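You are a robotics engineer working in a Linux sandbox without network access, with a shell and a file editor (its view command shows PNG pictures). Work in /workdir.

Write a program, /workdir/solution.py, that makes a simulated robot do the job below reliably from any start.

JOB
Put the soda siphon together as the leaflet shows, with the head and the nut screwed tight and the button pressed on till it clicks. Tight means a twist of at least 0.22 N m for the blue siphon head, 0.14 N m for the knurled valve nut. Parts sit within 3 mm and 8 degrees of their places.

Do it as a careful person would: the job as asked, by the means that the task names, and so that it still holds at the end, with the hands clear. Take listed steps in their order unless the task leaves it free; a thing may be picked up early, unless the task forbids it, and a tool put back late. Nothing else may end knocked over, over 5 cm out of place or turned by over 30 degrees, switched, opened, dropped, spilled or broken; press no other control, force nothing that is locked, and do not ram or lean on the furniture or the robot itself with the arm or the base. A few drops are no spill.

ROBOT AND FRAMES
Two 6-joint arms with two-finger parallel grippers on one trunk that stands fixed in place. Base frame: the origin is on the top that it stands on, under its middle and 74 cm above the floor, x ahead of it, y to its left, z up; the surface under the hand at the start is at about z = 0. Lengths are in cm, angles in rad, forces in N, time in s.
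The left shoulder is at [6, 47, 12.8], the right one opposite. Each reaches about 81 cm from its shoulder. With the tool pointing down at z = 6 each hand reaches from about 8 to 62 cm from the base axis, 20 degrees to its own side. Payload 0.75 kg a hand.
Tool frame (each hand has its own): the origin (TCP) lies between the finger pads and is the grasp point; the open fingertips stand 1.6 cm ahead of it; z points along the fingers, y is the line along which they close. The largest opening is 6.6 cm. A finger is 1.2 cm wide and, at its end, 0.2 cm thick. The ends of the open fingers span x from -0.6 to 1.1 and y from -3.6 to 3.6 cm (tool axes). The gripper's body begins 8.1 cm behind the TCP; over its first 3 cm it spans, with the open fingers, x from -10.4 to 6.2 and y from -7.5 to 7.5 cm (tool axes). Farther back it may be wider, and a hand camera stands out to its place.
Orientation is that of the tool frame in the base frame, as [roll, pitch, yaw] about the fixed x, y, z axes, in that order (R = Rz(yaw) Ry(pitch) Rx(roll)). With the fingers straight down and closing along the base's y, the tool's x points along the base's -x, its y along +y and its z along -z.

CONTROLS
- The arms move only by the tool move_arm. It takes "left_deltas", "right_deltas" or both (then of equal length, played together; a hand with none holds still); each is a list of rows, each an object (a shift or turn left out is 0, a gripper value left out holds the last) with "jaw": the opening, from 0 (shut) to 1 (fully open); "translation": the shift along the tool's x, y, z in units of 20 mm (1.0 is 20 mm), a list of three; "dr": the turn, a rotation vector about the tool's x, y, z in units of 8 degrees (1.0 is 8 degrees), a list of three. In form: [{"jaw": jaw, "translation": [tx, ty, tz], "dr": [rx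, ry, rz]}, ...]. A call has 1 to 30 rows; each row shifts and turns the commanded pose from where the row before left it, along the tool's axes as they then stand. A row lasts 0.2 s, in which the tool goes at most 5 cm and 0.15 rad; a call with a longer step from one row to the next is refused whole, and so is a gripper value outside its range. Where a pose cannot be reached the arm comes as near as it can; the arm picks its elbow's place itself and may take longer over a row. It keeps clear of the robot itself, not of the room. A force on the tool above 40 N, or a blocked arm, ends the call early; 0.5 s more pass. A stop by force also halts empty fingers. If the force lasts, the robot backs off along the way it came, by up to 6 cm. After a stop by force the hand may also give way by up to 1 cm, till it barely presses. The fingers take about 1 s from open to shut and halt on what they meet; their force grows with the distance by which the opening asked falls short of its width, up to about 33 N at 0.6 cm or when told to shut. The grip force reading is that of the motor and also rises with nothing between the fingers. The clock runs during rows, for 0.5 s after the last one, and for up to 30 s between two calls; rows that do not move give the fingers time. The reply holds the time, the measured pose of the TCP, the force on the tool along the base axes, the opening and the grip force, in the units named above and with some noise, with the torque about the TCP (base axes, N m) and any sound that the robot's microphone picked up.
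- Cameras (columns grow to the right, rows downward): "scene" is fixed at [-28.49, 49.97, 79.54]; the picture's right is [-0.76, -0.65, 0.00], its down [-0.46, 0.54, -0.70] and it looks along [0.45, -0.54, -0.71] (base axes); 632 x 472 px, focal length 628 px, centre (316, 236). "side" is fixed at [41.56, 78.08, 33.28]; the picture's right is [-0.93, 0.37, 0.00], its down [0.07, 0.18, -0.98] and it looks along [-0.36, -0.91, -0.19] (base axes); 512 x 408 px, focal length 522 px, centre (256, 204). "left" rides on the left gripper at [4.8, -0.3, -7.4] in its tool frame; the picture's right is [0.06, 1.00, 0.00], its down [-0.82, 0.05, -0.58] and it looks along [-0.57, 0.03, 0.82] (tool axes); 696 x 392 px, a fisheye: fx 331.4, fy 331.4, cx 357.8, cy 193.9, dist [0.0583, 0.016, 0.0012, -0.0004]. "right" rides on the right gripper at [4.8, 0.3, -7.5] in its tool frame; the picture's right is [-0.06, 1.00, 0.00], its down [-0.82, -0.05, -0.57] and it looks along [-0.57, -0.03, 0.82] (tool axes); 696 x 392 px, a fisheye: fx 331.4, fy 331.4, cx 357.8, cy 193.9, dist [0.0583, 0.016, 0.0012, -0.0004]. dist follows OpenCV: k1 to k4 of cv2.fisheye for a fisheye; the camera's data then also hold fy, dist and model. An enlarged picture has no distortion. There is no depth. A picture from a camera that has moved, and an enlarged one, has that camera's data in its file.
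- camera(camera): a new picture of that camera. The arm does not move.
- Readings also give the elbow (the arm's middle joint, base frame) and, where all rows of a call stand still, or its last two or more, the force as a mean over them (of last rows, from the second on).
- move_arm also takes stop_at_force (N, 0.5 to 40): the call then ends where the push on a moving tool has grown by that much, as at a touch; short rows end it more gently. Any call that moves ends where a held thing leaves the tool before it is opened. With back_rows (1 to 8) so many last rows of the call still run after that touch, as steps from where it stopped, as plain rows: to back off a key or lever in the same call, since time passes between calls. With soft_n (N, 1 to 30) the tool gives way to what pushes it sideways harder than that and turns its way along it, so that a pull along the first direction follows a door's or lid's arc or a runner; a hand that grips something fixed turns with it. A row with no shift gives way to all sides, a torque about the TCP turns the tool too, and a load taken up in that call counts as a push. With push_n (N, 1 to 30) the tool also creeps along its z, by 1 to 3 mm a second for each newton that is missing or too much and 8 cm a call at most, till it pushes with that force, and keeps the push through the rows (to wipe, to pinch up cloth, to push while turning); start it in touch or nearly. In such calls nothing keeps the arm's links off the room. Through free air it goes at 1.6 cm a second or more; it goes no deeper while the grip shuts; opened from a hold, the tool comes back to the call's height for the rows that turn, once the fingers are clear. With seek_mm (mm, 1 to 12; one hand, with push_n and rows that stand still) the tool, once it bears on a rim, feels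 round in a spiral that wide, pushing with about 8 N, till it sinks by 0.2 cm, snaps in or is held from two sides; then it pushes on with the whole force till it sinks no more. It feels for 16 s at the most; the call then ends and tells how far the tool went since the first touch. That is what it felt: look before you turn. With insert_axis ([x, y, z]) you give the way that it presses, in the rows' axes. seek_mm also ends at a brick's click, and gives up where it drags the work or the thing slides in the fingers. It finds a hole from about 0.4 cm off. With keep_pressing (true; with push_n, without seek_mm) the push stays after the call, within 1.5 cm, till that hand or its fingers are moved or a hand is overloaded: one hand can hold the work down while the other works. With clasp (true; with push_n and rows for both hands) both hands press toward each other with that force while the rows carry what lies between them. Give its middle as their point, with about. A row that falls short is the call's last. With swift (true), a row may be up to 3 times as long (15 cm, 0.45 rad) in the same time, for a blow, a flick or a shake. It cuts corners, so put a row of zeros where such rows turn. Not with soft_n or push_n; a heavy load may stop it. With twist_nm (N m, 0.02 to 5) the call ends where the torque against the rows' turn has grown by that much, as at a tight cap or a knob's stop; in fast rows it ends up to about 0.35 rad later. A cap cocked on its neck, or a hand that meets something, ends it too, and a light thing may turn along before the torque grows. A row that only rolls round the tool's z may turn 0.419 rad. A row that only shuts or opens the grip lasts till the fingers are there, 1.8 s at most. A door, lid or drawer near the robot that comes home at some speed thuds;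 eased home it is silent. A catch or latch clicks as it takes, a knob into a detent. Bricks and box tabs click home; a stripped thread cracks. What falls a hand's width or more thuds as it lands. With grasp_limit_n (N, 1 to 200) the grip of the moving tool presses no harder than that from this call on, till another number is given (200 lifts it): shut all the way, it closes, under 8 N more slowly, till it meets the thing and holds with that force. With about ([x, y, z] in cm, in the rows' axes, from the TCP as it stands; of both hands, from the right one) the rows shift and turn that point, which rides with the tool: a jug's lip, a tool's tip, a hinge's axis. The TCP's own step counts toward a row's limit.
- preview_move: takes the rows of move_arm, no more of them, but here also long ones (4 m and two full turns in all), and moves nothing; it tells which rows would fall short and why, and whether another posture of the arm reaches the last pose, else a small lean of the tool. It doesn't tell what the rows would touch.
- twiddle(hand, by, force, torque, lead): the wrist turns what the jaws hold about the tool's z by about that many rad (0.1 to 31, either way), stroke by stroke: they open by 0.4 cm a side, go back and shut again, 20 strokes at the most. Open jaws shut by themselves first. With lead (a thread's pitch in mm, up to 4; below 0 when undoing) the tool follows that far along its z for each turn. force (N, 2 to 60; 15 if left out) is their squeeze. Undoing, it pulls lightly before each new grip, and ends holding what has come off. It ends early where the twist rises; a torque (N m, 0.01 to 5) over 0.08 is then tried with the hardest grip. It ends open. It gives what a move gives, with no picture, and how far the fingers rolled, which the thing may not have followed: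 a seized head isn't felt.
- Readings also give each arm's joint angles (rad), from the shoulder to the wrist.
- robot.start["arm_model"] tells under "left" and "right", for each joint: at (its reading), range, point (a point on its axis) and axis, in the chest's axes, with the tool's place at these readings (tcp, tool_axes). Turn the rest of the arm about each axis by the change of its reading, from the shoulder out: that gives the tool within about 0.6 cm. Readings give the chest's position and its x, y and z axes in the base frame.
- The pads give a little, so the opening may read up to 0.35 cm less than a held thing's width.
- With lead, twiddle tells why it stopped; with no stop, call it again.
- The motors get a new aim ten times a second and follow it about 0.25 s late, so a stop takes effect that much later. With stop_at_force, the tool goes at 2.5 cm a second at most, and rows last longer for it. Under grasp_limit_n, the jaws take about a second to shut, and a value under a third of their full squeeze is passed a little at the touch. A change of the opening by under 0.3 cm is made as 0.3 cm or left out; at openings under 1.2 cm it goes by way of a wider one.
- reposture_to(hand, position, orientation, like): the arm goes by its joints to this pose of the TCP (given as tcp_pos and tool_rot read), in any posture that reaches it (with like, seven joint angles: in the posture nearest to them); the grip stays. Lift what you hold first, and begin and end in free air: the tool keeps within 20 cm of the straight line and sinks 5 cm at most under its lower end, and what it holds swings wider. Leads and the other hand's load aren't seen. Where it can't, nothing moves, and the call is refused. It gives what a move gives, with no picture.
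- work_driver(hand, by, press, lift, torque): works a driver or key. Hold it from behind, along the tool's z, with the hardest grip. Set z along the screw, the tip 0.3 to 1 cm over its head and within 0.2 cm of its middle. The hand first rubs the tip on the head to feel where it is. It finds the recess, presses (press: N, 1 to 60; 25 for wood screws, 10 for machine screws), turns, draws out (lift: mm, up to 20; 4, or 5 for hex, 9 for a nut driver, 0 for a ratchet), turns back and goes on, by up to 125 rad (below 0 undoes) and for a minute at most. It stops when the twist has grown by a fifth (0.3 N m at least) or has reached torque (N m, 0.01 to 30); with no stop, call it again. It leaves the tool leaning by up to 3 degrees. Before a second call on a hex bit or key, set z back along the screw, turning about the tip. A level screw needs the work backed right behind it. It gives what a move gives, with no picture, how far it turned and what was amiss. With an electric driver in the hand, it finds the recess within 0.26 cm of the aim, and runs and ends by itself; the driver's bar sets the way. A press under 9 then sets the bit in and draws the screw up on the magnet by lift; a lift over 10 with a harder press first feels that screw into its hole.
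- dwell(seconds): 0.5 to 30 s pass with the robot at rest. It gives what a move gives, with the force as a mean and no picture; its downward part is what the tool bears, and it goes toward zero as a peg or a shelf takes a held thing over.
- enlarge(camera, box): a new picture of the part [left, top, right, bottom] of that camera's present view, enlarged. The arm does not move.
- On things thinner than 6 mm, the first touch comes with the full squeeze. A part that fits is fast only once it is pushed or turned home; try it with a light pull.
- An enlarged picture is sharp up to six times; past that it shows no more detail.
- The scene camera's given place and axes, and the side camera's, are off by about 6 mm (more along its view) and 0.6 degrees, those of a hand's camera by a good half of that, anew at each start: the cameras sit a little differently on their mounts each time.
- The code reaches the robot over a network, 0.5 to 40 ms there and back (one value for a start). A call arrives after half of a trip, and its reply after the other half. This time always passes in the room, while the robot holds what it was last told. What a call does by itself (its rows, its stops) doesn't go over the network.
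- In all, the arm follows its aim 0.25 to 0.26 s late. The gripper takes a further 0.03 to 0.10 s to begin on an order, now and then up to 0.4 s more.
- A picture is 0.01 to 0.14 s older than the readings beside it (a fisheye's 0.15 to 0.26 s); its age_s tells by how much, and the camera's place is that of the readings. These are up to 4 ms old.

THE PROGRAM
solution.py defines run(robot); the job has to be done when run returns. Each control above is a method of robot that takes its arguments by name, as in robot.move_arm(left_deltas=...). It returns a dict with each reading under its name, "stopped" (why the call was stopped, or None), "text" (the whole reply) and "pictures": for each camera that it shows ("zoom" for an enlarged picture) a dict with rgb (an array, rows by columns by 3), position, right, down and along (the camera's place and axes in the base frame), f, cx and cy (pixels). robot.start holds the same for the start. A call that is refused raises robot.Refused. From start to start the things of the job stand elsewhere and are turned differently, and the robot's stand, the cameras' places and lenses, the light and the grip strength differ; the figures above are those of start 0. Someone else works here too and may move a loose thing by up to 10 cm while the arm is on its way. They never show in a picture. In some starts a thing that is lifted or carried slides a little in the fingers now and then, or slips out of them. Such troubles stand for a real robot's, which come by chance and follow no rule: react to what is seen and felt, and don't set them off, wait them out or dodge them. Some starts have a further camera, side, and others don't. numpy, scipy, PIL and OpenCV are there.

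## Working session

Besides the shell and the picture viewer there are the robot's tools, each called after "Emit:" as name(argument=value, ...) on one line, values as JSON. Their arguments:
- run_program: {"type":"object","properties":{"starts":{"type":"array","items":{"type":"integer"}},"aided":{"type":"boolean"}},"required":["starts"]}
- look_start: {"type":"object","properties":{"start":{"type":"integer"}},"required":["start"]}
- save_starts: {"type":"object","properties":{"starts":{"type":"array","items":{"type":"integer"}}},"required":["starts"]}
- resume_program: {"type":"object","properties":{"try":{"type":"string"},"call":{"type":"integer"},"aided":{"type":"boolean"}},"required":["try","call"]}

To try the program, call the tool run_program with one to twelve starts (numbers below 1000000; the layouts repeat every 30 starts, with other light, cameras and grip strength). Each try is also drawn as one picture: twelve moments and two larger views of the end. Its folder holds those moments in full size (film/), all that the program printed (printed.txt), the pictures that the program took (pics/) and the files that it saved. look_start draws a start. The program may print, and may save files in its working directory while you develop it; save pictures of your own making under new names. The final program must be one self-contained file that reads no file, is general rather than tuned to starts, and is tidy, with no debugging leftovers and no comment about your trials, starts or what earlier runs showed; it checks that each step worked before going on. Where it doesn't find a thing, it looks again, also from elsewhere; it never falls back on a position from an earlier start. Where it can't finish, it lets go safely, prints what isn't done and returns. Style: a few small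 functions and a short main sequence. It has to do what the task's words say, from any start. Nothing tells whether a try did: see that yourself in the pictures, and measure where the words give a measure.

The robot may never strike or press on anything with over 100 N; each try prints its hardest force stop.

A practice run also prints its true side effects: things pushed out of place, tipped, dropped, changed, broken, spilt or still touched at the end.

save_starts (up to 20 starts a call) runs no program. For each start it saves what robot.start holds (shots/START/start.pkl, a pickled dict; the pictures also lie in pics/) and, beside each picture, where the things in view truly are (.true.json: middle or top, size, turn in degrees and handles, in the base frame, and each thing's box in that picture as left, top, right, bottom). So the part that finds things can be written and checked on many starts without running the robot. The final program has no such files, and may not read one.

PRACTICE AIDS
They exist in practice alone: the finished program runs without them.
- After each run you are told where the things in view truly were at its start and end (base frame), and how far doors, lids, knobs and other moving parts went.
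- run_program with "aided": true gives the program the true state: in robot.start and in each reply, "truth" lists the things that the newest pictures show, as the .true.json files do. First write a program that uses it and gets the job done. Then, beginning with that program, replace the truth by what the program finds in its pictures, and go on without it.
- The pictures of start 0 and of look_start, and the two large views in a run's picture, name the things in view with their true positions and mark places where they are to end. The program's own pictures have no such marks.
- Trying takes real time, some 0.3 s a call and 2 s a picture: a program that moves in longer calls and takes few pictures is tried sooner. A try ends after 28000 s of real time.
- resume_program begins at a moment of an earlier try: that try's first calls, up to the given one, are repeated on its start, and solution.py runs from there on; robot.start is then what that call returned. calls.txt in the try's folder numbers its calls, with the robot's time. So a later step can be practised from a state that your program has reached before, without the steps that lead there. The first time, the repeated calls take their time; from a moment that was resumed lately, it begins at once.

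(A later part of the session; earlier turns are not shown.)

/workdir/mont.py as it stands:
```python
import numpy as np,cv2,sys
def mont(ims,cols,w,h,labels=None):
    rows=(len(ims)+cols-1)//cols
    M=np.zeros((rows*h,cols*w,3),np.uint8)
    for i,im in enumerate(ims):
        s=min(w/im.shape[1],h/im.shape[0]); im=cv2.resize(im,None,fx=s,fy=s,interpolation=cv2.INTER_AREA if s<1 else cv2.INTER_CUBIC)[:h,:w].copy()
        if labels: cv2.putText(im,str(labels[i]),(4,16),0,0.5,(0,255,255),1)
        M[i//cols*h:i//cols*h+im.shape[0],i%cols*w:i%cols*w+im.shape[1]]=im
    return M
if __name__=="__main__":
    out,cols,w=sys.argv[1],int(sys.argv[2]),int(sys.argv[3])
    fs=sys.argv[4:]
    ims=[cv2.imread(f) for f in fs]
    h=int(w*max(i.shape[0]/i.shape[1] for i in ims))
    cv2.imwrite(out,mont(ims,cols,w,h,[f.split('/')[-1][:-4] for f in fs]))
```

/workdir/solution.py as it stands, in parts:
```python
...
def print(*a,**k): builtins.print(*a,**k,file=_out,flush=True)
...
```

```bash
cd /workdir; mkdir -p src; cat > src/01_kinematics.py <<'E'
"""Assembles a soda siphon: dip tube, seal, head, valve pin, nut and button, in the leaflet's order.

Lengths are in cm, angles in rad, forces in N. Poses are (position, rotation matrix) in the base frame.
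"""
import itertools

import cv2
import numpy as np
from scipy import ndimage
from scipy.spatial.transform import Rotation

UP = np.array([0.0, 0.0, 1.0])


class Trouble(Exception):
    """A step did not work out."""


# ---------------------------------------------------------------- kinematics

SHOULDER = {"left": np.array([6.0, 47.0, 12.8]), "right": np.array([6.0, -47.0, 12.8])}
HANDED = {"left": -1, "right": 1}
JOINT_LOW = np.array([-2.96, -1.75, 0.3, -2.96, -1.75, -2.96])
JOINT_HIGH = np.array([2.96, 1.17, 2.9, 2.96, 2.16, 2.96])


def turn(vector):
    return cv2.Rodrigues(np.asarray(vector, float))[0]


def turn_vector(R):
    return Rotation.from_matrix(R).as_rotvec()


def about_y(angle):
    c, s = np.cos(angle), np.sin(angle)
    return np.array([[c, 0, s], [0, 1, 0], [-s, 0, c]])


def about_z(angle):
    c, s = np.cos(angle), np.sin(angle)
    return np.array([[c, -s, 0], [s, c, 0], [0, 0, 1]])


def unit(v):
    return v / np.linalg.norm(v, axis=-1, keepdims=True)


def wrap(angle):
    return (angle + np.pi) % (2 * np.pi) - np.pi


def bearing(v):
    return np.arctan2(v[1], v[0])


def at_height(p, z):
    return np.array([p[0], p[1], z])


def apart(a, b):
    """The distance as seen from above."""
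    return np.hypot(a[0] - b[0], a[1] - b[1])


def pointing(heading, lean=0.0):
    """Fingers down, the camera looking toward `heading`; `lean` tips the fingers that way too."""
    return about_z(heading) @ about_y(np.pi - lean)


def chain(side, q):
    """The tool's pose, and a point on and the direction of each joint's axis."""
    s, shoulder = HANDED[side], SHOULDER[side]
    waist = about_z(s * q[0])
    elbow = shoulder + waist @ about_y(q[1]) @ [6.0, 0.0, 30.0]
    forearm = waist @ about_y(q[1] + q[2])
    wrist = elbow + 30.0 * forearm[:, 2]
    rolled = forearm @ about_z(s * q[3])
    R = rolled @ about_y(q[4]) @ about_z(s * q[5])
    points = np.array([shoulder, shoulder, elbow, wrist, wrist, wrist])
    axes = np.array([s * UP, waist[:, 1], waist[:, 1], s * forearm[:, 2], rolled[:, 1], s * R[:, 2]])
    return wrist + 20.0 * R[:, 2], R, points, axes


def forward(side, q):
    return chain(side, q)[:2]


def jacobian(side, q, point=None):
    """The shift of a point on the tool (the TCP if left out) and the tool's turn, for each joint."""
    p, _, points, axes = chain(side, q)
    return np.hstack([np.cross(axes, (p if point is None else point) - points), axes]).T


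def inverse(side, p, R, near=None):
    """The joint angles for a pose, with the wrist as in `near`; None where the arm is too short."""
    s, upper, crook = HANDED[side], np.hypot(6.0, 30.0), np.arctan2(6.0, 30.0)
    w = p - 20.0 * R[:, 2] - SHOULDER[side]
    cosine = (w @ w - upper ** 2 - 900.0) / (60.0 * upper)
    if abs(cosine) > 1:
        return None
    bend = np.arccos(cosine)
    lift = np.arctan2(np.hypot(w[0], w[1]), w[2]) - np.arctan2(30 * np.sin(bend), upper + 30 * cosine) - crook
    M = (about_z(bearing(w)) @ about_y(lift + bend + crook)).T @ R
    q = np.array([s * bearing(w), lift, bend + crook, s * np.arctan2(M[1, 2], M[0, 2]),
                  np.arccos(np.clip(M[2, 2], -1, 1)), s * np.arctan2(M[2, 1], -M[2, 0])])
    if abs(wrap(q[3] - (0.0 if near is None else near[3]))) > np.pi / 2:
        q[3:] = wrap(q[3] + np.pi), -q[4], wrap(q[5] + np.pi)
    return q


def within_limits(q, margin=0.0):
    return q is not None and bool(np.all(q > JOINT_LOW + margin) and np.all(q < JOINT_HIGH - margin))


def gravity_torque(side, q):
    _, R, points, axes = chain(side, q)
    weights = [(7.85, (points[1] + points[2]) / 2, 1), (7.85, (points[2] + points[3]) / 2, 2),
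               (8.8, points[3] + R @ [-1.0, 0.0, 8.0], 5)]
    torque = np.zeros(6)
    for weight, centre, last in weights:
        arms = np.cross(centre - points[:last + 1], -UP)
        torque[:last + 1] += weight * np.sum(arms * axes[:last + 1], axis=1) / 100
    return torque


def eased(steps):
    """Fractions of a move, row by row, that start and end slowly; `steps` rows would do at full speed."""
    n = int(np.ceil(steps)) + (3 if steps > 1 else 1)
    speed = np.minimum(np.minimum(np.arange(1, n + 1) / 2, np.arange(n, 0, -1) / 3), 1.0)
    return np.cumsum(speed) / speed.sum()


E
cat > src/02_arm.py <<'E'
# ---------------------------------------------------------------- the arms

OPEN = 6.6
STIFFNESS = np.array([43.0, 265.0, 227.0, 10.0, 37.0, 10.4])  # of the joints, N m / rad


class Arm:
    """One arm. Joint angles and poses are the true ones: the readings plus the calibrated offsets."""

    def __init__(self, robot, side):
        self.robot, self.side = robot, side
        self.offsets = np.zeros(6)
        self.mount = np.zeros(6)  # the camera's shift and turn on its mount, tool axes
        self.way = np.zeros(6)  # which way each joint last went
        self.load = 0.0  # the weight in the hand
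        self.note(robot.start)
        self.goal = self.q
        self.aim = self.q  # what the motors are told
        self.reposture(self.aim)

    def note(self, reply):
        self.reply = reply
        R = Rotation.from_euler("xyz", reply[self.side + "_tool_rot"]).as_matrix()
        near = np.delete(reply[self.side + "_joint angles"], 2)
        self.read = inverse(self.side, np.array(reply[self.side + "_tcp_pos"]), R, near)
        if self.read is None or np.abs(self.read - near).max() > 0.02:
            self.read = near
        self.opening = reply[self.side + "_opening"]

    @property
    def q(self):
        return self.read + self.offsets

    @property
    def pose(self):
        return forward(self.side, self.q)

    def recalibrate(self, offsets, mount):
        self.aim, self.goal = self.aim + offsets - self.offsets, self.goal + offsets - self.offsets
        self.offsets, self.mount = offsets, mount

    def lag(self, q):
        """How far the aim has to lie beyond a joint's goal: against sag, and against friction each way."""
        g = gravity_torque(self.side, q)
        carried = jacobian(self.side, q)[2] * self.load / 100 / STIFFNESS
        sag = np.array([0, -2.8 * g[1] - 2, -7, 0, -6 * g[4], 0]) / 1000 + carried
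        return sag, np.array([3.5, 9.5 + abs(g[1]), 8.5, 3, 5, 3.5]) / 1000

    def reposture(self, aim):
        """Tells the motors an absolute aim, which makes it known again after a stop."""
        p, R = forward(self.side, aim - self.offsets)
        self.note(self.robot.reposture_to(
            hand=self.side, position=p.tolist(), orientation=Rotation.from_matrix(R).as_euler("xyz").tolist(),
            like=np.insert(aim - self.offsets, 2, 0.0).tolist()))
        self.aim = aim

    def rows(self, aims):
        """The rows of move_arm that lead through these aims."""
        rows, (p0, R0) = [], forward(self.side, self.aim - self.offsets)
        for aim in aims:
            p1, R1 = forward(self.side, aim - self.offsets)
            rows.append({"translation": (R0.T @ (p1 - p0) / 2).tolist(),
                         "dr": (np.degrees(turn_vector(R0.T @ R1)) / 8).tolist()})
            p0, R0 = p1, R1
        return rows

    def send(self, aims, width=None, **options):
        """Moves through the aims; returns why the robot stopped short, if it did."""
        for first in range(0, len(aims), 30):
            part = aims[first:first + 30]
            rows = self.rows(part)
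            if width is not None:
                rows[0]["jaw"] = float(np.clip(width / OPEN, 0, 1))
            self.note(self.robot.move_arm(**{self.side + "_deltas": rows}, **options))
            self.aim = part[-1]
            if self.reply["stopped"]:
                self.aim = self.goal = self.q
                return self.reply["stopped"]
        return None

    def follow(self, path, width=None, **options):
        """Goes along a path of joint angles, leading each joint by its lag."""
        aims, turned_at = [], self.q
        for q in path:
            ahead = q - turned_at
            self.way = np.where(np.abs(ahead) > 0.0015, np.sign(ahead), self.way)
            turned_at = np.where(ahead * self.way > 0, q, turned_at)
            sag, friction = self.lag(q)
            aims.append(q + sag + self.way * friction)
        self.goal = path[-1]
        return self.send(aims, width, **options)

    def swing_path(self, start, end, pace=1.0):
        reach = np.linalg.norm(forward(self.side, end)[0] - forward(self.side, start)[0])
        change = np.abs(end - start)
        steps = max(reach / 2.5, (change[0] + abs(sum((end - start)[[1, 2, 4]])) + change[3] + change[5]) / 0.115,
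                    change[:3].max() / 0.055) / pace
        return [start + (end - start) * f for f in eased(steps)]

    def line_path(self, start, p, R, speed=8.0):
        """A straight way for the tool, at `speed` cm/s; None if the joints don't allow it."""
        p0, R0 = forward(self.side, start)
        swivel = turn_vector(R0.T @ R)
        path = [start]
        for f in eased(max(np.linalg.norm(p - p0) / (0.2 * speed), np.linalg.norm(swivel) / 0.1)):
            q = inverse(self.side, p0 + (p - p0) * f, R0 @ turn(swivel * f), path[-1])
            if not within_limits(q, -0.03) or np.abs(q - path[-1]).max() > 0.5:
                return None
            path.append(q)
        return path[1:]

    def line(self, p, R=None, speed=8.0, width=None, **options):
        path = self.line_path(self.goal, p, forward(self.side, self.goal)[1] if R is None else R, speed)
        if path is None:
            raise Trouble(f"the {self.side} arm can't reach {np.round(p, 1)}")
        return self.follow(path, width, **options)

    def settle(self, tolerance=0.04, tries=6):
        """Nudges the joints that friction has left off their goal, till the tool is within the tolerance."""
        for _ in range(tries):
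            miss = self.goal - self.q
            twist = jacobian(self.side, self.q) @ miss
            if np.linalg.norm(twist[:3]) < tolerance and np.linalg.norm(twist[3:]) < max(0.012, tolerance / 10):
                break
            sag, friction = self.lag(self.goal)
            now, off = self.aim - self.q, np.abs(miss) > 0.0009
            edge = sag + 0.8 * np.sign(miss) * friction
            lead = np.where(miss > 0, np.maximum(now, edge), np.minimum(now, edge))
            aim = np.where(off, self.goal + np.clip(lead, sag - 3 * friction, sag + 3 * friction), self.aim)
            self.way = np.where(off, np.sign(miss), self.way)
            self.send([(self.aim + aim) / 2, aim])
        return np.linalg.norm(forward(self.side, self.goal)[0] - self.pose[0])

    def jaws(self, width, limit=200):
        """Opens or shuts the fingers to a width, waits for them, and returns the opening."""
        self.send([self.aim] * 4, width, grasp_limit_n=limit)
        return self.opening

    def look(self):
        return View(self.robot.camera(camera=self.side)["pictures"][self.side], self)


E
cat > src/03_view.py <<'E'
# ---------------------------------------------------------------- pictures

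class View:
    """A picture and the true pose of its camera."""

    def __init__(self, picture, arm=None):
        self.picture, self.arm, self.rgb = picture, arm, np.asarray(picture["rgb"])
        self.fisheye = picture.get("model") == "fisheye"
        self.focal = np.array([picture["f"], picture.get("fy", picture["f"])])
        self.middle = np.array([picture["cx"], picture["cy"]])
        u, _, vt = np.linalg.svd(np.array([picture["right"], picture["down"], picture["along"]]).T)
        self.c, self.R = np.array(picture["position"], float), u @ vt
        if arm is not None:
            self.read = arm.read
            p, R = forward(arm.side, arm.read)
            self.on_tool = R.T @ (self.c - p), R.T @ self.R
            self.place(arm.offsets, arm.mount)

    def place(self, offsets, mount):
        self.q = self.read + offsets
        self.tool = p, R = forward(self.arm.side, self.q)
        self.c, self.R = p + R @ (self.on_tool[0] + mount[:3]), R @ turn(mount[3:]) @ self.on_tool[1]

    def stretch(self, angle):
        k, a2 = self.picture["dist"], angle * angle
        return 1 + a2 * (k[0] + a2 * (k[1] + a2 * (k[2] + a2 * k[3])))

    def project(self, points):
        X = (np.asarray(points) - self.c) @ self.R
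        if self.fisheye:
            radius = np.hypot(X[..., 0], X[..., 1]) + 1e-9
            angle = np.minimum(np.arctan2(radius, X[..., 2]), 1.6)
            scale = angle * self.stretch(angle) / radius
        else:
            scale = 1 / np.maximum(X[..., 2], 1e-3)
        return self.middle + self.focal * X[..., :2] * scale[..., None]

    def rays(self, pixels):
        xy = (np.asarray(pixels, float) - self.middle) / self.focal
        radius = np.linalg.norm(xy, axis=-1, keepdims=True) + 1e-9
        angle = np.arctan(radius)
        if self.fisheye:
            for _ in range(8):
                angle = radius / self.stretch(angle)
        return np.concatenate([xy / radius * np.sin(angle), np.cos(angle)], axis=-1) @ self.R.T

    def ground(self, pixels, z=0.0):
        """Where the rays through these pixels meet the level z."""
        rays = self.rays(pixels)
        return self.c + rays * (z - self.c[2]) / rays[..., 2:]

    def sample(self, image, points):
        """The image's values at a grid of points in space; 0 outside the picture."""
        uv = self.project(points).astype(np.float32)
        return cv2.remap(image, uv[..., 0], uv[..., 1], cv2.INTER_LINEAR)


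class Plan:
    """A grid over the table, as seen from above."""

    def __init__(self, cell, low=(-14.0, -48.0), high=(52.0, 48.0)):
        self.cell, self.low = cell, np.array(low)
        self.x, self.y = np.meshgrid(np.arange(low[0], high[0], cell), np.arange(low[1], high[1], cell))

    def level(self, z):
        return np.stack([self.x, self.y, np.full_like(self.x, z)], axis=-1)

    def points(self, cells, z=0.0):
        xy = self.low + np.asarray(cells, float) * self.cell
        return np.concatenate([xy, np.full_like(xy[..., :1], z)], axis=-1)


E
cat > dev/harness.py <<'E'


# ---- DEV HARNESS
import builtins, pickle, time, traceback
_out = open('out.txt', 'w')
np.set_printoptions(precision=2, suppress=True, linewidth=200)
def log(*a): builtins.print(*a, file=_out, flush=True)
class Proxy:
    def __init__(s, robot):
        s._r = robot; s.start = robot.start; s.Refused = robot.Refused; s.log = [('start', {}, dict(robot.start))]; s.n = 0; s.truth = {}; s.t = 0
        s._t(robot.start)
    def _t(s, r):
        for t in r.get('truth') or []: s.truth[t['name'].split()[-1]] = t
        s.t = r.get('time_s', s.t)
    def __getattr__(s, name):
        f = getattr(s._r, name)
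        def g(**k):
            s.n += 1
            try: r = f(**k)
            except s.Refused as e:
                log(f'[{s.n}] REFUSED', name, e); raise
            r2 = dict(r)
            if r.get('pictures'): r2['pictures'] = {c: {a: b for a, b in p.items() if a != 'rgb'} for c, p in r['pictures'].items()}
            s.log.append((name, dict(k, n=s.n), r2)); s._t(r)
            if r.get('stopped'): log(f'[{s.n}] STOPPED', r['stopped'])
            for l in r['text'].split('\n'):
                if 'sound' in l.lower() or 'heard' in l.lower(): log(f'[{s.n}] SOUND', l)
            return r
        return g
def run(robot):
    global P
    P = Proxy(robot); t0 = time.time()
    try: experiment(P)
    except Exception: log(traceback.format_exc()); builtins.print(traceback.format_exc()[-600:])
    finally:
        pickle.dump(P.log, open('log.pkl', 'wb')); log('wall %.0f s cpu %.0f s' % (time.time() - t0, time.process_time()))
def show(arm, tag=''):
    p, R = arm.pose; pg, Rg = forward(arm.side, arm.goal)
    log(f'[{P.n}]', tag, 'p', p, 'e', p - pg, 'er', np.degrees(turn_vector(R @ Rg.T)), 'lag', np.round((arm.aim - arm.q) * 1000).astype(int), 'F', arm.reply[arm.side + '_force'], 'M', arm.reply[arm.side + '_moment'], 'o', arm.opening, arm.reply[arm.side + '_gripper_force'])
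E
cat > b.sh <<'E'
#!/bin/bash
# dev build: src/0*.py + harness + experiment
cd /workdir; cat src/[0-8]*.py dev/harness.py "$@" > solution.py; python3 -m py_compile solution.py
E
cat > dev/e4.py <<'E'
SURVEY = [[1.26, -0.07, 1.58, -0.38, 1.2, -2.38],[1.26, 0.19, 1.29, -0.23, 1.48, -1.82],[1.01, -0.18, 1.74, -0.1, 1.79, -0.4],[1.31, 0.22, 0.98, 0.19, 1.82, -0.08],
[1.18, -0.17, 1.61, 0.56, 1.21, 1.08],[1.07, 0.26, 1.18, 0.48, 1.68, 1.65],[1.31, 0.4, 0.91, -0.02, 1.94, 2.0],[0.92, 0.35, 1.11, 0.48, 2.04, 2.36]]
PARK=np.array([0.45,-0.15,1.35,0,1.75,0.0])
def experiment(robot):
    arms=[Arm(robot,s) for s in ('left','right')]
    for a in arms:
        a.follow(a.swing_path(a.goal,PARK)); show(a,'park')
    robot.camera(camera='scene')
    for a in arms:
        for q in SURVEY:
            a.follow(a.swing_path(a.goal,np.array(q))); show(a,'s'); a.send([a.aim]); a.look()
        a.follow(a.swing_path(a.goal,PARK)); show(a,'park'); a.settle(); show(a,'settled')
    robot.camera(camera='scene')
E
./b.sh dev/e4.py; python3 -c "
exec(open('src/01_kinematics.py').read())
print(chain('left',[0.45,-0.15,1.35,0,1.75,0.0])[:3])"
```

```text
(array([35.91204956, 32.55083294, 34.59644971]), array([[-0.8839709 ,  0.43496553,  0.17146552],
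       [ 0.42700662,  0.9004471 , -0.08282729],
       [-0.19042265,  0.        , -0.9817022 ]]), array([[ 6.        , 47.        , 12.8       ],
       [ 6.        , 47.        , 12.8       ],
       [ 7.30518231, 46.36952507, 43.35976113],
       [32.48273914, 34.20737871, 54.23049377],
       [32.48273914, 34.20737871, 54.23049377],
       [32.48273914, 34.20737871, 54.23049377]]))
```

Emit:
run_program(starts=[9,2], aided=true)

```text
start 9: the program ran to its end; ended at 119 s after 72 calls; force stops 0; side effects: none; picture: runs/008_start9/film.png
truly, at the start (base frame, cm): steel siphon bottle middle [8.9, 10.2, 8.8], turned 88.0 degrees; dip tube middle [21.0, 32.2, 9.2], turned -90.0 degrees; red neck seal middle [21.5, 18.6, 0.5], turned -153.0 degrees; brass valve pin middle [21.0, 25.8, 6.4], turned -90.0 degrees; blue siphon head middle [28.0, 9.5, 1.6], turned -85.0 degrees; knurled valve nut middle [18.6, 5.7, 0.9], turned 35.0 degrees; red thumb button middle [15.7, -4.1, 0.8], turned 11.0 degrees
truly, at the end (base frame, cm): steel siphon bottle middle [8.9, 10.2, 8.8], turned 88.0 degrees; dip tube middle [21.0, 32.2, 9.2], turned -90.0 degrees; red neck seal middle [21.5, 18.6, 0.5], turned -153.0 degrees; brass valve pin middle [21.0, 25.8, 6.4], turned -90.0 degrees; blue siphon head middle [28.0, 9.5, 1.6], turned -85.0 degrees; knurled valve nut middle [18.6, 5.7, 0.9], turned 35.0 degrees; red thumb button middle [15.7, -4.1, 0.8], turned 11.0 degrees; leaflet middle [45.7, 11.1, 13.3], turned -88.0 degrees

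start 2: the program ran to its end; ended at 122 s after 72 calls; force stops 0; side effects: none; picture: runs/008_start2/film.png
truly, at the start (base frame, cm): steel siphon bottle middle [13.7, -2.3, 8.8], turned -41.0 degrees; dip tube middle [4.0, -27.2, 9.2], turned 90.0 degrees; red neck seal middle [3.2, -7.7, 0.5], turned -156.0 degrees; brass valve pin middle [4.0, -20.8, 6.4], turned 90.0 degrees; blue siphon head middle [20.0, 10.2, 1.6], turned 9.0 degrees; knurled valve nut middle [19.3, 20.6, 0.9], turned 25.0 degrees; red thumb button middle [26.8, 20.7, 0.8], turned -82.0 degrees
truly, at the end (base frame, cm): steel siphon bottle middle [13.7, -2.3, 8.8], turned -41.0 degrees; dip tube middle [4.0, -27.2, 9.2], turned 90.0 degrees; red neck seal middle [3.2, -7.7, 0.5], turned -156.0 degrees; brass valve pin middle [4.0, -20.8, 6.4], turned 90.0 degrees; blue siphon head middle [20.0, 10.2, 1.6], turned 9.0 degrees; knurled valve nut middle [19.3, 20.6, 0.9], turned 25.0 degrees; red thumb button middle [26.8, 20.7, 0.8], turned -82.0 degrees
```

```bash
cd /workdir; cut -c1-135 runs/008_start2/out.txt | tail -14;  python3 mont.py v/a.jpg 4 480 $(ls runs/008_start2/pics/*_left.png | sed -n '2,9p') $(ls runs/008_start2/pics/*_right.png | sed -n '2,9p')
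```

```text
[28] s p [22.86 11.46 25.39] e [ 0.09  0.08 -0.13] er [ 0.54  0.38 -0.16] lag [ -1 -45   6   3  -3   4] F [14.6, -19.7, 7.9] M [0.23, 0
[32] park p [36.1  32.49 34.53] e [ 0.19 -0.06 -0.07] er [0.12 0.04 0.1 ] lag [ -4 -34   7  -1  -6  -5] F [14.1, -6.7, 13.6] M [0.06, 0
[38] settled p [35.83 32.57 34.65] e [-0.08  0.02  0.05] er [-0.09  0.27 -0.24] lag [ -1 -25 -11  -2  -2  -2] F [-1.7, 0.3, -9.8] M [-0
[40] s p [25.4  -8.96 28.09] e [-0.06  0.06 -0.04] er [ 0.26  0.23 -0.08] lag [ 3 -1  0 -7 -3 -7] F [0.5, -0.1, 6.9] M [-0.35, 0.3, -0.
[43] s p [23.92 -5.4  24.85] e [-0.16  0.15  0.15] er [ 0.13 -0.    0.49] lag [ 0 -5 -9  1  2  9] F [-4.7, -17.0, -9.5] M [0.41, -0.26,
[46] s p [ 21.71 -25.61  24.23] e [ 0.02  0.08 -0.01] er [-0.17  0.23  0.21] lag [ -4 -31   6   2   2   8] F [5.8, 11.8, 3.2] M [0.36, 
[49] s p [13.45 -4.92 32.3 ] e [-0.01 -0.08  0.19] er [ 0.08 -0.03  0.12] lag [  4  -2 -11   3  -1   5] F [-4.8, -18.6, -14.7] M [0.18,
[52] s p [12.05 -6.52 32.3 ] e [ 0.14  0.03 -0.2 ] er [-0.31 -0.07 -0.08] lag [ -2 -32   1   6  -8   4] F [5.3, 13.7, 8.1] M [-0.41, -0
[55] s p [18.97 -4.58 26.57] e [ 0.19 -0.05  0.18] er [ 0.08 -0.31  0.03] lag [-1 -5 -8  1  0  5] F [-9.0, -16.6, -9.7] M [0.34, -0.11,
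[58] s p [17.62 -4.56 26.1 ] e [-0.09 -0.    0.15] er [0.26 0.13 0.22] lag [  3  -2 -15  -6   6   6] F [-5.5, -21.0, -12.5] M [0.47, 0.
[61] s p [ 22.81 -11.42  25.36] e [ 0.04 -0.04 -0.16] er [-0.44 -0.01  0.06] lag [ -4 -41   1   8   4   3] F [10.0, 14.8, 2.4] M [0.22,
[65] park p [ 36.09 -32.53  34.43] e [ 0.18  0.02 -0.17] er [-0.13  0.48 -0.06] lag [ -1 -37   7  -5 -11  -2] F [12.3, 7.0, 10.6] M [-0
[71] settled p [ 35.84 -32.47  34.6 ] e [-0.07  0.08  0.  ] er [ 0.   -0.21  0.19] lag [  2 -31   2  -5   7   5] F [14.5, 5.8, 9.4] M [
wall 108 s cpu 1 s
```

View /workdir/v/a.jpg

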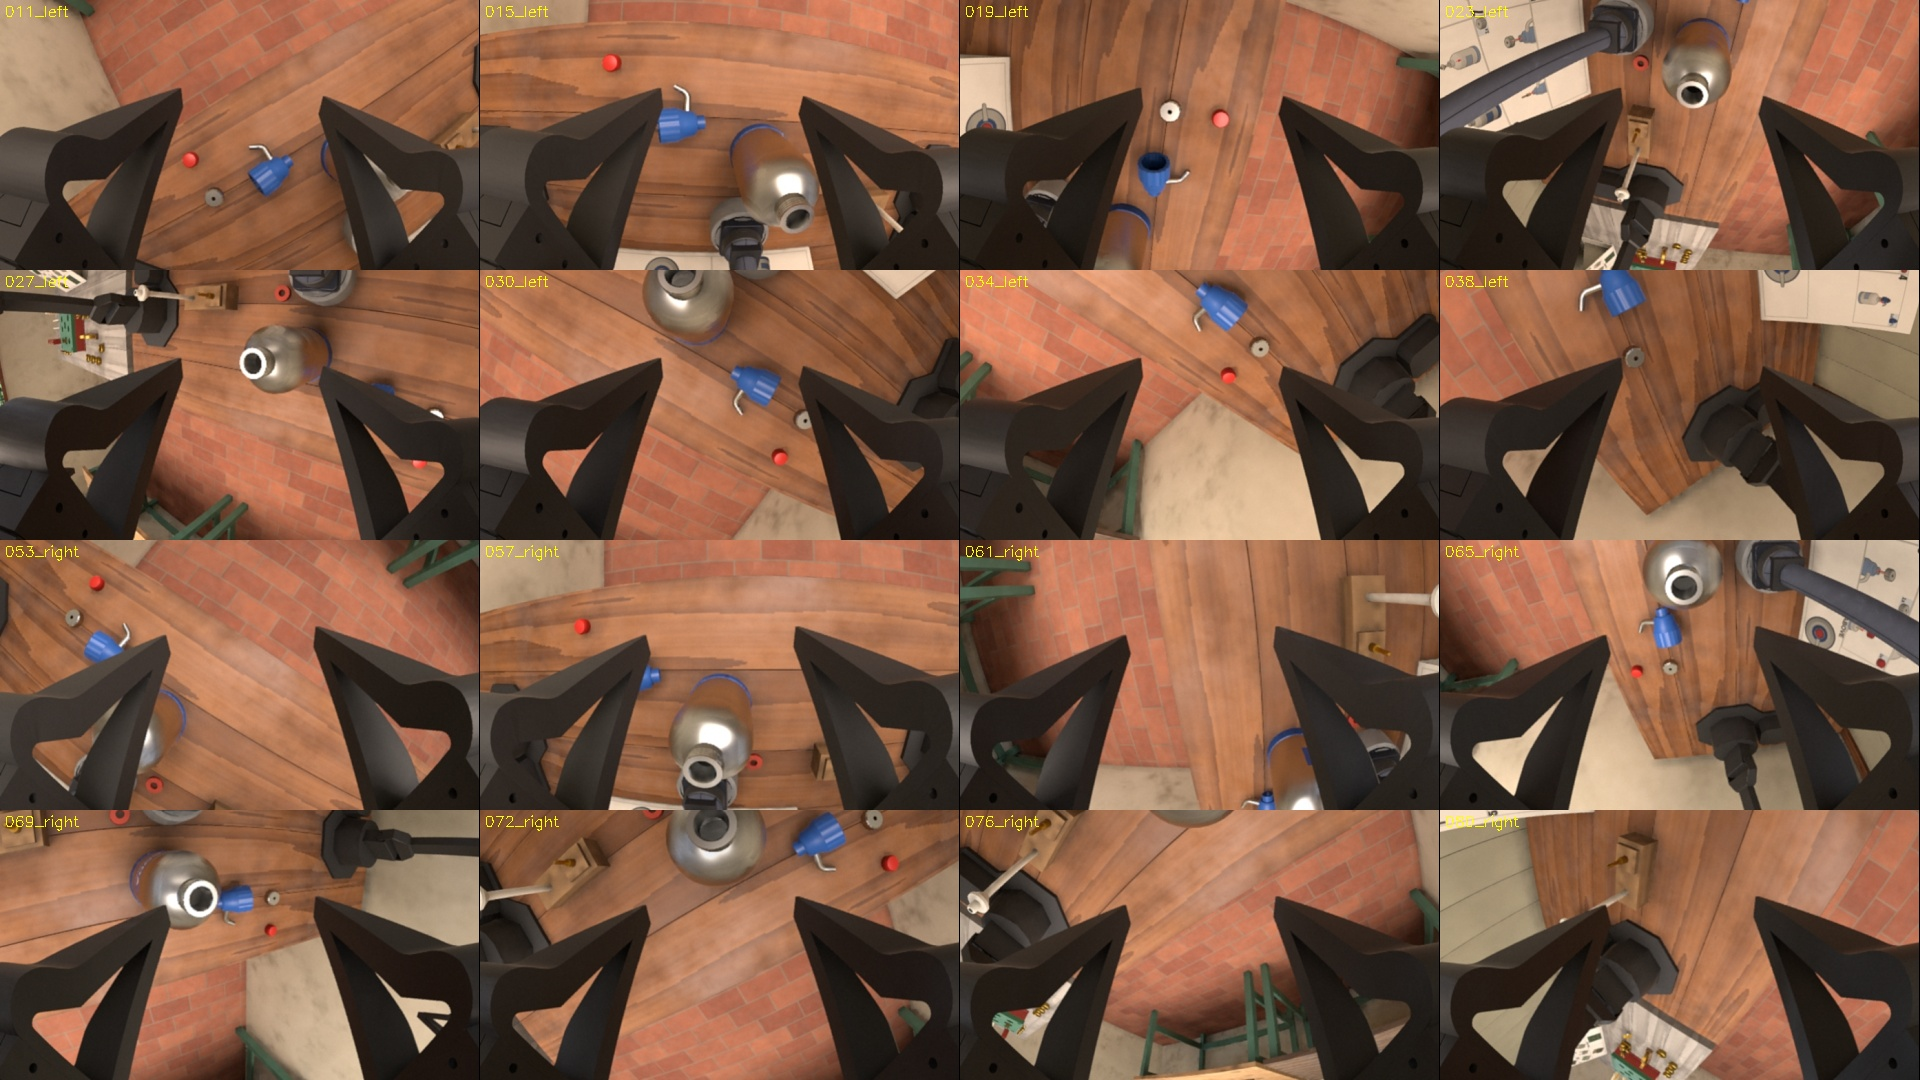

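```bash
cd /workdir; cat > src/04_calibrate.py <<'E'
# ---------------------------------------------------------------- calibration

SURVEY = np.array([[1.26, -0.07, 1.58, -0.38, 1.20, -2.38], [1.26, 0.19, 1.29, -0.23, 1.48, -1.82],
                   [1.01, -0.18, 1.74, -0.10, 1.79, -0.40], [1.31, 0.22, 0.98, 0.19, 1.82, -0.08],
                   [1.18, -0.17, 1.61, 0.56, 1.21, 1.08], [1.07, 0.26, 1.18, 0.48, 1.68, 1.65],
                   [1.31, 0.40, 0.91, -0.02, 1.94, 2.00], [0.92, 0.35, 1.11, 0.48, 2.04, 2.36]])
PARK = np.array([0.3, -0.25, 1.55, 0.0, 1.75, 0.0])


def chroma(rgb):
    """Colour without brightness: how red against green, and how yellow against blue."""
    logs = np.log(rgb.astype(np.float32) + 8)
    return np.stack([logs[..., 0] - logs[..., 1], logs[..., 1] - logs[..., 2]], axis=-1)


def grain_marks(view, plan):
    """Distinct spots in the table's grain: their rays in the camera's axes, and what they look like."""
    table = plan.level(0.0)
    rgb = view.sample(view.rgb, table)
    tint = chroma(cv2.GaussianBlur(rgb, (0, 0), 1.5))
    wood = (tint[..., 0] > 0.22) & (tint[..., 0] < 0.8) & (tint[..., 1] > 0.15)
    wood &= np.linalg.norm(table - view.c, axis=-1) < 2 * view.c[2]
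    wood = cv2.erode(cv2.morphologyEx(wood.astype(np.uint8), cv2.MORPH_CLOSE, np.ones((5, 5))), np.ones((11, 11)))
    shade = np.log(rgb.sum(axis=-1, dtype=np.float32) + 10)
    shade = cv2.GaussianBlur(shade, (0, 0), 1.0) - cv2.GaussianBlur(shade, (0, 0), 10)
    marks, looks = cv2.SIFT_create(2500, contrastThreshold=0.01).detectAndCompute(
        np.clip(128 + 700 * shade, 0, 255).astype(np.uint8), wood)
    spots = plan.points(np.reshape([m.pt for m in marks], (-1, 2)))
    return spots, (spots - view.c) @ view.R, looks


def grain_matches(views, slack):
    """For each two views, the rays to the spots that both show no farther than `slack` apart."""
    plan = Plan(0.12)
    marks = [grain_marks(view, plan) for view in views]
    matches = []
    for (i, a), (j, b) in itertools.combinations(enumerate(marks), 2):
        if min(len(a[0]), len(b[0])) < 10:
            continue
        near = np.linalg.norm(a[0][:, None] - b[0][None], axis=-1) < max(slack, 2.0)
        pairs = [(m[0].queryIdx, m[0].trainIdx)
                 for m in cv2.BFMatcher().knnMatch(a[2], b[2], k=2, mask=near.astype(np.uint8))
                 if len(m) == 2 and m[0].distance < min(0.75 * m[1].distance, 280)]
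        if len(pairs) < 10:
            continue
        ia, ib = np.array(pairs).T
        agree = cv2.estimateAffine2D(np.float32(a[0][ia, :2]), np.float32(b[0][ib, :2]), ransacReprojThreshold=0.25)[1]
        keep = (agree[:, 0] > 0) & (np.linalg.norm(a[0][ia] - b[0][ib], axis=1) < slack)
        if keep.sum() >= 10:
            matches.append((i, j, a[1][ia[keep]], b[1][ib[keep]]))
    return matches


def ground_hits(view, rays):
    """Where rays meet the table, and how that shifts with the joint offsets and the camera's mount."""
    ways = rays @ view.R.T
    reach = ways * (-view.c[2] / ways[:, 2:])
    R = view.tool[1]
    motions = np.hstack([jacobian(view.arm.side, view.q, view.c), np.kron(np.eye(2), R)]).T
    shifts = motions[None, :, :3] + np.cross(motions[None, :, 3:], reach[:, None])
    shifts -= ways[:, None] * (shifts[..., 2:] / ways[:, None, 2:])
    return (view.c + reach)[:, :2], shifts[..., :2].transpose(0, 2, 1)


def calibrate(arms, views):
    """Finds the joint offsets and camera mounts under which all views agree on the table's grain."""
    spread = np.r_[np.tile([0.04] * 6 + [0.4] * 3 + [0.007] * 3, 2), [0.0007] * 6 * len(views)]
    columns = [np.r_[12 * arms.index(v.arm) + np.arange(12), 24 + 6 * k + np.arange(6)] for k, v in enumerate(views)]
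    x = np.zeros(len(spread))
    for slack, scales in ((9.0, (3, 2, 1, 0.5, 0.3, 0.2, 0.1)), (0.5, (0.1, 0.07, 0.07))):
        matches = grain_matches(views, slack)
        for scale in scales:
            H, g, misses = np.diag(spread ** -2), -x / spread ** 2, []
            for i, j, rays_i, rays_j in matches:
                (a, da), (b, db) = ground_hits(views[i], rays_i), ground_hits(views[j], rays_j)
                J = np.zeros((len(a), 2, len(x)))
                J[:, :, columns[i]] += np.dstack([da, da[..., :6]])
                J[:, :, columns[j]] -= np.dstack([db, db[..., :6]])
                misses.append(np.linalg.norm(a - b, axis=1))
                weight = np.repeat(min(1, 30 / len(a)) / 0.08 ** 2 / (1 + (misses[-1] / scale) ** 2) ** 1.5, 2)
                J = J.reshape(-1, len(x))
                H, g = H + J.T @ (J * weight[:, None]), g - J.T @ (weight * (a - b).ravel())
            x = x + np.linalg.solve(H, g)
            for view, c in zip(views, columns):
                view.place(x[c[:6]] + x[c[12:]], x[c[6:12]])
    if len(matches) < len(views) or np.median(np.concatenate(misses)) > 0.15:
        raise Trouble("the views of the table don't agree")
    for k, arm in enumerate(arms):
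        arm.recalibrate(x[12 * k:12 * k + 6], x[12 * k + 6:12 * k + 12])
    return len(matches), np.median(np.concatenate(misses))


E
cat > off.py <<'E'
# offline helpers
import glob,pickle,sys,time,json,os
for f in sorted(glob.glob('/workdir/src/[0-8]*.py')): exec(compile(open(f).read(),f,'exec'))
np.set_printoptions(precision=2,suppress=True,linewidth=200)
from mont import mont
class FakeArm(Arm):
    def __init__(s,side):
        s.side=side;s.offsets=np.zeros(6);s.mount=np.zeros(6);s.aim=s.goal=np.zeros(6);s.load=0;s.way=np.zeros(6)
def load(run,arms=None):
    "all pictures of a run as Views (attribute n = call number)"
    log=pickle.load(open(run+'/log.pkl','rb'));arms=arms or [FakeArm('left'),FakeArm('right')];views=[];truth={}
    for i,(name,k,r) in enumerate(log):
        if 'left_tcp_pos' in r:
            for a in arms: a.note(r)
        for t in r.get('truth') or []: truth[t['name'].split()[-1]]=t
        if name in('camera','enlarge'):
            c='zoom' if name=='enlarge' else k['camera'];p=dict(r['pictures'][c])
            if 'rgb' not in p:
                f=f"{run}/pics/{k.get('n',i):03d}_{c}.png"
                if not os.path.exists(f): continue
                p['rgb']=cv2.imread(f)[...,::-1].copy()
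            arm={'left':arms[0],'right':arms[1]}.get(k['camera'])
            v=View(p,arm);v.n=k.get('n',i);v.cam=k['camera'];v.truth=dict(truth);v.opening=arm.opening if arm else None;views.append(v)
    return arms,views,truth
E
cat > t3.py <<'E'
from off import *
for run in sys.argv[1:]:
    arms,V,tr=load(run);V=[v for v in V if v.arm];t=time.time()
    print(run,calibrate(arms,V),'%.1fs'%(time.time()-t))
    for a in arms: print('  ',np.degrees(a.offsets),a.mount[:3],np.degrees(a.mount[3:]))
E
ls runs/008_start9/pics | sed -n 9,14p; head -12 runs/008_start9/calls.txt | tr '\n' ';'; python3 t3.py runs/008_start9 runs/008_start2
```

```text
006_scene.json
006_scene.png
011_left.json
011_left.png
015_left.json
015_left.png
1 0.8 s reposture_to;2 1.5 s reposture_to;3 4.0 s move_arm;4 7.0 s move_arm;5 7.0 s camera;6 13.6 s move_arm;7 15.5 s move_arm;8 16.2 s move_arm;9 16.2 s camera;10 19.2 s move_arm;11 19.9 s move_arm;12 19.9 s camera;Traceback (most recent call last):
  File "/workdir/t3.py", line 4, in <module>
    print(run,calibrate(arms,V),'%.1fs'%(time.time()-t))
              ~~~~~~~~~^^^^^^^^
  File "/workdir/src/04_calibrate.py", line 87, in calibrate
    raise Trouble("the views of the table don't agree")
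off.Trouble: the views of the table don't agree
```

```bash
cd /workdir; python3 - <<'E'
s=open('off.py').read()
s=s.replace("views=[];truth={}","views=[];truth={};files=[f for f in sorted(glob.glob(run+'/pics/*.png'),key=lambda f:int(os.path.basename(f).split('_')[0])) if not os.path.basename(f).startswith('000_')]\n    files=files[len(files)-sum(n in('camera','enlarge') for n,_,_ in log):]")
s=s.replace("""            if 'rgb' not in p:
                f=f"{run}/pics/{k.get('n',i):03d}_{c}.png"
                if not os.path.exists(f): continue
                p['rgb']=cv2.imread(f)[...,::-1].copy()""","""            f=files.pop(0);assert f.endswith(c+'.png'),(f,c)
            if 'rgb' not in p: p['rgb']=cv2.imread(f)[...,::-1].copy()""")
s=s.replace("v.cam=k['camera']","v.file=f;v.cam=k['camera']")
open('off.py','w').write(s)
E
python3 t3.py runs/008_start9 runs/008_start2 runs/006_start9; df -h /workdir | tail -1
```

```text
runs/008_start9 (107, np.float64(0.09533374811279835)) 12.6s
   [ 0.59  0.29 -0.64 -0.05 -0.87 -0.12] [-0.22  0.44  0.29] [ 0.29 -0.15 -0.03]
   [-0.42  0.05 -0.   -0.9   1.84 -2.91] [ 0.37 -0.08 -0.54] [ 0.07  0.2  -0.07]
runs/008_start2 (99, np.float64(0.09056486927214265)) 18.8s
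   [ 0.69  1.22 -1.14 -2.94  1.75 -1.47] [ 0.28 -0.29 -0.5 ] [-0.3   0.07  0.03]
   [ 2.68  1.94 -1.33 -7.81  0.6  -2.45] [ 0.08  0.28 -0.01] [ 0.04 -0.55 -0.13]
runs/006_start9 (1534, np.float64(0.09490034283597197)) 128.7s
   [ 0.62  0.11 -0.51  0.03 -0.83 -0.02] [-0.21  0.42  0.32] [ 0.29 -0.14 -0.05]
   [-0.34  0.09 -0.09 -0.81  1.95 -3.02] [ 0.41 -0.08 -0.53] [ 0.08  0.17 -0.03]
/dev/vda        252G  1.9G   80G   3% /
```

```bash
cd /workdir; python3 - <<'E'
s=open('src/02_arm.py').read()
s=s.replace('''        return View(self.robot.camera(camera=self.side)["pictures"][self.side], self)
''','''        self.wide = View(self.robot.camera(camera=self.side)["pictures"][self.side], self)
        return self.wide

    def zoom(self, point, span):
        """An enlarged picture that shows a ball `span` wide round a point; None if that is out of view."""
        lens = self.wide
        lens.read = self.read
        lens.place(self.offsets, self.mount)
        (u, v), (height, width) = lens.project(point), lens.rgb.shape[:2]
        if not (0 < u < width and 0 < v < height):
            return None
        half = np.clip(lens.focal[0] * span / 2 / np.linalg.norm(point - lens.c), height / 12, height / 2)
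        u, v = np.clip(u, half, width - half), np.clip(v, half, height - half)
        box = [int(np.ceil(u - half)), int(np.ceil(v - half)), int(u + half), int(v + half)]
        return View(self.robot.enlarge(camera=self.side, box=box)["pictures"]["zoom"], self)
''')
open('src/02_arm.py','w').write(s)
E
cat > dev/common.py <<'E'
def survey(robot):
    arms=[Arm(robot,s) for s in ('left','right')]; views=[]
    for a in arms: a.follow(a.swing_path(a.goal,PARK))
    for a in arms:
        for q in SURVEY:
            a.follow(a.swing_path(a.goal,np.array(q))); a.send([a.aim]); views.append(a.look())
        a.follow(a.swing_path(a.goal,PARK))
    log(calibrate(arms,views))
    for a in arms: log(a.side,np.degrees(a.offsets),a.mount[:3],np.degrees(a.mount[3:]))
    log('CAL',[(a.offsets.tolist(),a.mount.tolist()) for a in arms])
    return arms,views
def swing(a,p,R):
    q=inverse(a.side,np.array(p,float),R,a.goal); assert within_limits(q),(p,q)
    a.follow(a.swing_path(a.goal,q))
def T(name): return np.array(P.truth[name]['centre'],float)
E
cat > dev/e5.py <<'E'
def experiment(robot):
    (L,R),views=survey(robot)
    def shot(a,tgt,span,heading,lean,dist):
        Rt=pointing(heading,lean); p=tgt-Rt@[4.8,0,-7.4]-dist*(Rt@[-.40,0,.917])
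        swing(a,at_height(forward(a.side,a.goal)[0],max(24,p[2])),forward(a.side,a.goal)[1]); swing(a,at_height(p,max(24,p[2])),Rt); a.line(p); a.send([a.aim]); show(a)
        a.zoom(tgt,span)
    tube=at_height(T('tube'),16.3); pin=at_height(T('pin'),7); neck=at_height(T('bottle'),16)
    shot(L,tube,6,-1.3,0.1,15)
    shot(L,neck,6,-1.5,0.0,15)
    shot(L,T('seal'),5,-1.2,0.0,16)
    shot(L,T('head'),11,-1.2,0.0,17)
    L.line(at_height(L.pose[0],26)); L.follow(L.swing_path(L.goal,PARK))
    shot(R,T('button'),5,1.3,0.0,15)
    shot(R,T('nut'),5,1.3,0.1,15)
    shot(R,T('head')+[0,0,1],11,1.2,0.7,19)
    R.zoom(pin,6); R.zoom(T('seal'),5); R.zoom(T('nut'),5)
    shot(R,neck,6,1.5,1.15,20)
    R.zoom(tube,6); R.zoom(T('bottle'),22)
    shot(R,tube,6,1.4,1.15,30); R.zoom(pin,6)
E
./b.sh dev/common.py dev/e5.py
```

```text
(no output)
```

Emit:
run_program(starts=[9], aided=true)

```text
start 9: the program ran to its end; ended at 202 s after 100 calls; force stops 0; side effects: none; picture: runs/009_start9/film.png
truly, at the start (base frame, cm): steel siphon bottle middle [8.9, 10.2, 8.8], turned 88.0 degrees; dip tube middle [21.0, 32.2, 9.2], turned -90.0 degrees; red neck seal middle [21.5, 18.6, 0.5], turned -153.0 degrees; brass valve pin middle [21.0, 25.8, 6.4], turned -90.0 degrees; blue siphon head middle [28.0, 9.5, 1.6], turned -85.0 degrees; knurled valve nut middle [18.6, 5.7, 0.9], turned 35.0 degrees; red thumb button middle [15.7, -4.1, 0.8], turned 11.0 degrees
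truly, at the end (base frame, cm): steel siphon bottle middle [8.9, 10.2, 8.8], turned 88.0 degrees; dip tube middle [21.0, 32.2, 9.2], turned -90.0 degrees; red neck seal middle [21.5, 18.6, 0.5], turned -153.0 degrees; brass valve pin middle [21.0, 25.8, 6.4], turned -90.0 degrees; blue siphon head middle [28.0, 9.5, 1.6], turned -85.0 degrees; knurled valve nut middle [18.6, 5.7, 0.9], turned 35.0 degrees; red thumb button middle [15.7, -4.1, 0.8], turned 11.0 degrees; leaflet middle [45.7, 11.1, 13.3], turned -88.0 degrees
 524, in experiment
    shot(R,neck,6,1.5,1.15,20)
    ~~~~^^^^^^^^^^^^^^^^^^^^^^
  File "solution.py", line 512, in shot
    swing(a,at_height(forward(a.side,a.goal)[0],max(24,p[2])),forward(a.side,a.goal)[1]); swing(a,at_height(p,max(24,p[2])),Rt); a.line(p); a.send([a.aim]); show(a)
                                                                                                                                 ~~~~~~^^^
  File "solution.py", line 248, in line
    raise Trouble(f"the {self.side} arm can't reach {np.round(p, 1)}")
<run_path>.Trouble: the right arm can't reach [ 8.1 -1.1 17.5]
```

```bash
cd /workdir; grep -v CAL runs/009_start9/out.txt | cut -c1-150 | head -14; cat runs/009_start9/pics/*zoom.json | head -c 400; python3 mont.py v/a.jpg 3 640 runs/009_start9/pics/*zoom.png
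```

```text
(104, np.float64(0.09771781629083895))
left [ 0.53  0.22 -0.63 -0.02 -0.83 -0.17] [-0.2   0.44  0.31] [ 0.29 -0.14 -0.03]
right [-0.45  0.02 -0.02 -0.87  1.88 -2.97] [ 0.41 -0.08 -0.55] [ 0.07  0.17 -0.08]
[62]  p [20.48 33.91 22.54] e [-0.03 -0.05  0.04] er [-0.12 -0.31 -0.22] lag [ -1 -14   1  -1  -3  -4] F [5.2, -3.9, 4.4] M [0.11, 0.21, 0.04] o 6.61 
[67]  p [ 8.82 11.35 22.42] e [ 0.01 -0.05  0.06] er [-0.02 -0.23  0.23] lag [ -6  -3   5   1  -7 -10] F [-0.8, -2.3, 5.5] M [0.3, 0.15, 0.04] o 6.61 
[72]  p [21.09 20.27  7.96] e [0.17 0.18 0.19] er [-0.24 -0.08 -0.06] lag [ 5  8 -1 -4 -7  6] F [-1.0, -1.4, 6.4] M [0.27, 0.2, 0.07] o 6.61 0.1
[77]  p [27.38 11.51  9.94] e [0.11 0.15 0.15] er [-0.12 -0.07 -0.06] lag [ 7  1 -1 -3 -6  8] F [0.1, 0.8, 6.2] M [0.24, 0.18, 0.01] o 6.61 0.1
[84]  p [15.22 -5.2   7.14] e [-0.15  0.05 -0.01] er [ 0.14 -0.26  0.58] lag [-2 -3 -1  1 -1 -1] F [1.7, 1.0, 6.0] M [-0.38, 0.09, -0.03] o 6.61 0.0
[89]  p [18.16  3.82  7.22] e [ 0.05 -0.11  0.12] er [ 0.31  0.22 -0.48] lag [ 0  1 -8 -2  0 -1] F [-0.5, 1.6, 5.3] M [-0.43, 0.04, 0.01] o 6.61 0.1
[94]  p [24.94  1.33  8.38] e [ 0.05 -0.15 -0.08] er [ 0.24 -0.08 -0.18] lag [-2 -2 -8 -1  3  0] F [-0.6, 1.4, 6.7] M [-0.48, 0.12, 0.01] o 6.61 0.0
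Traceback (most recent call last):
  File "solution.py", line 486, in run
    try: experiment(P)
         ~~~~~~~~~~^^^
{"position": [18.44, 39.42, 29.24], "right": [0.9433, 0.3318, -0.0156], "down": [0.264, -0.7203, 0.6414], "along": [0.2016, -0.6092, -0.767], "f": 1602.7, "cx": 399.4, "cy": 705.1, "age_s": 0.196}{"position": [8.36, 16.42, 29.74], "right": [0.9892, 0.1462, 0.0014], "down": [0.1206, -0.8212, 0.5577], "along": [0.0828, -0.5515, -0.83], "f": 1614.4, "cx": 405.2, "cy": 710.3, "age_s": 0.191}{"position
```

View /workdir/v/a.jpg

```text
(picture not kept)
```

```bash
cd /workdir
cat >> dev/common.py <<'E'
def resume(robot,cal):
    arms=[Arm(robot,s) for s in ('left','right')]
    for a,(o,m) in zip(arms,cal): a.recalibrate(np.array(o),np.array(m)); a.look()
    return arms
E
echo "CAL=$(grep CAL runs/009_start9/out.txt | cut -c5-)" > dev/cal9.py; sed -n 52,60p runs/009_start9/calls.txt | tr '\n' ';'
cat > dev/e6.py <<'E'
def experiment(robot):
    L,R=resume(robot,CAL)
    def shot(a,tgt,span,p,lean,pre=None):
        tgt=np.array(tgt,float);p=np.array(p,float)
        Rt=pointing(bearing(tgt-p),lean)
        if pre is not None: swing(a,at_height(p,pre),Rt)
        swing(a,p,Rt); a.send([a.aim]); show(a); a.zoom(tgt,span)
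    tube=np.array([21,32.2,16.3]); pin=np.array([21,25.8,6.6]); neck=np.array([8.9,10.2,16])
    shot(R,neck,6,[14,0,15],0.85,26); R.zoom(neck-[0,0,7],22)
    shot(R,tube,5,[22,18,13],0.9,26)
    shot(R,pin,6,[21.5,16,6.5],0.75); R.zoom(np.array([21,32.2,3]),10)
    R.line(at_height(R.pose[0],24))
    shot(R,[28,9.5,2.4],11,[27.5,8,11],0.0,24)
    shot(R,[28,9.5,2.4],9,[27,-1,4],0.7)
    shot(R,[18.6,5.7,.9],5,[19,-2,3.5],0.7)
    R.line(at_height(R.pose[0],24))
E
./b.sh dev/common.py dev/cal9.py dev/e6.py
```

```text
52 94.7 s move_arm;53 94.7 s camera;54 98.7 s move_arm;55 99.4 s move_arm;56 99.4 s camera;57 106.0 s move_arm;58 107.9 s move_arm;59 123.2 s move_arm;60 126.3 s move_arm;
```

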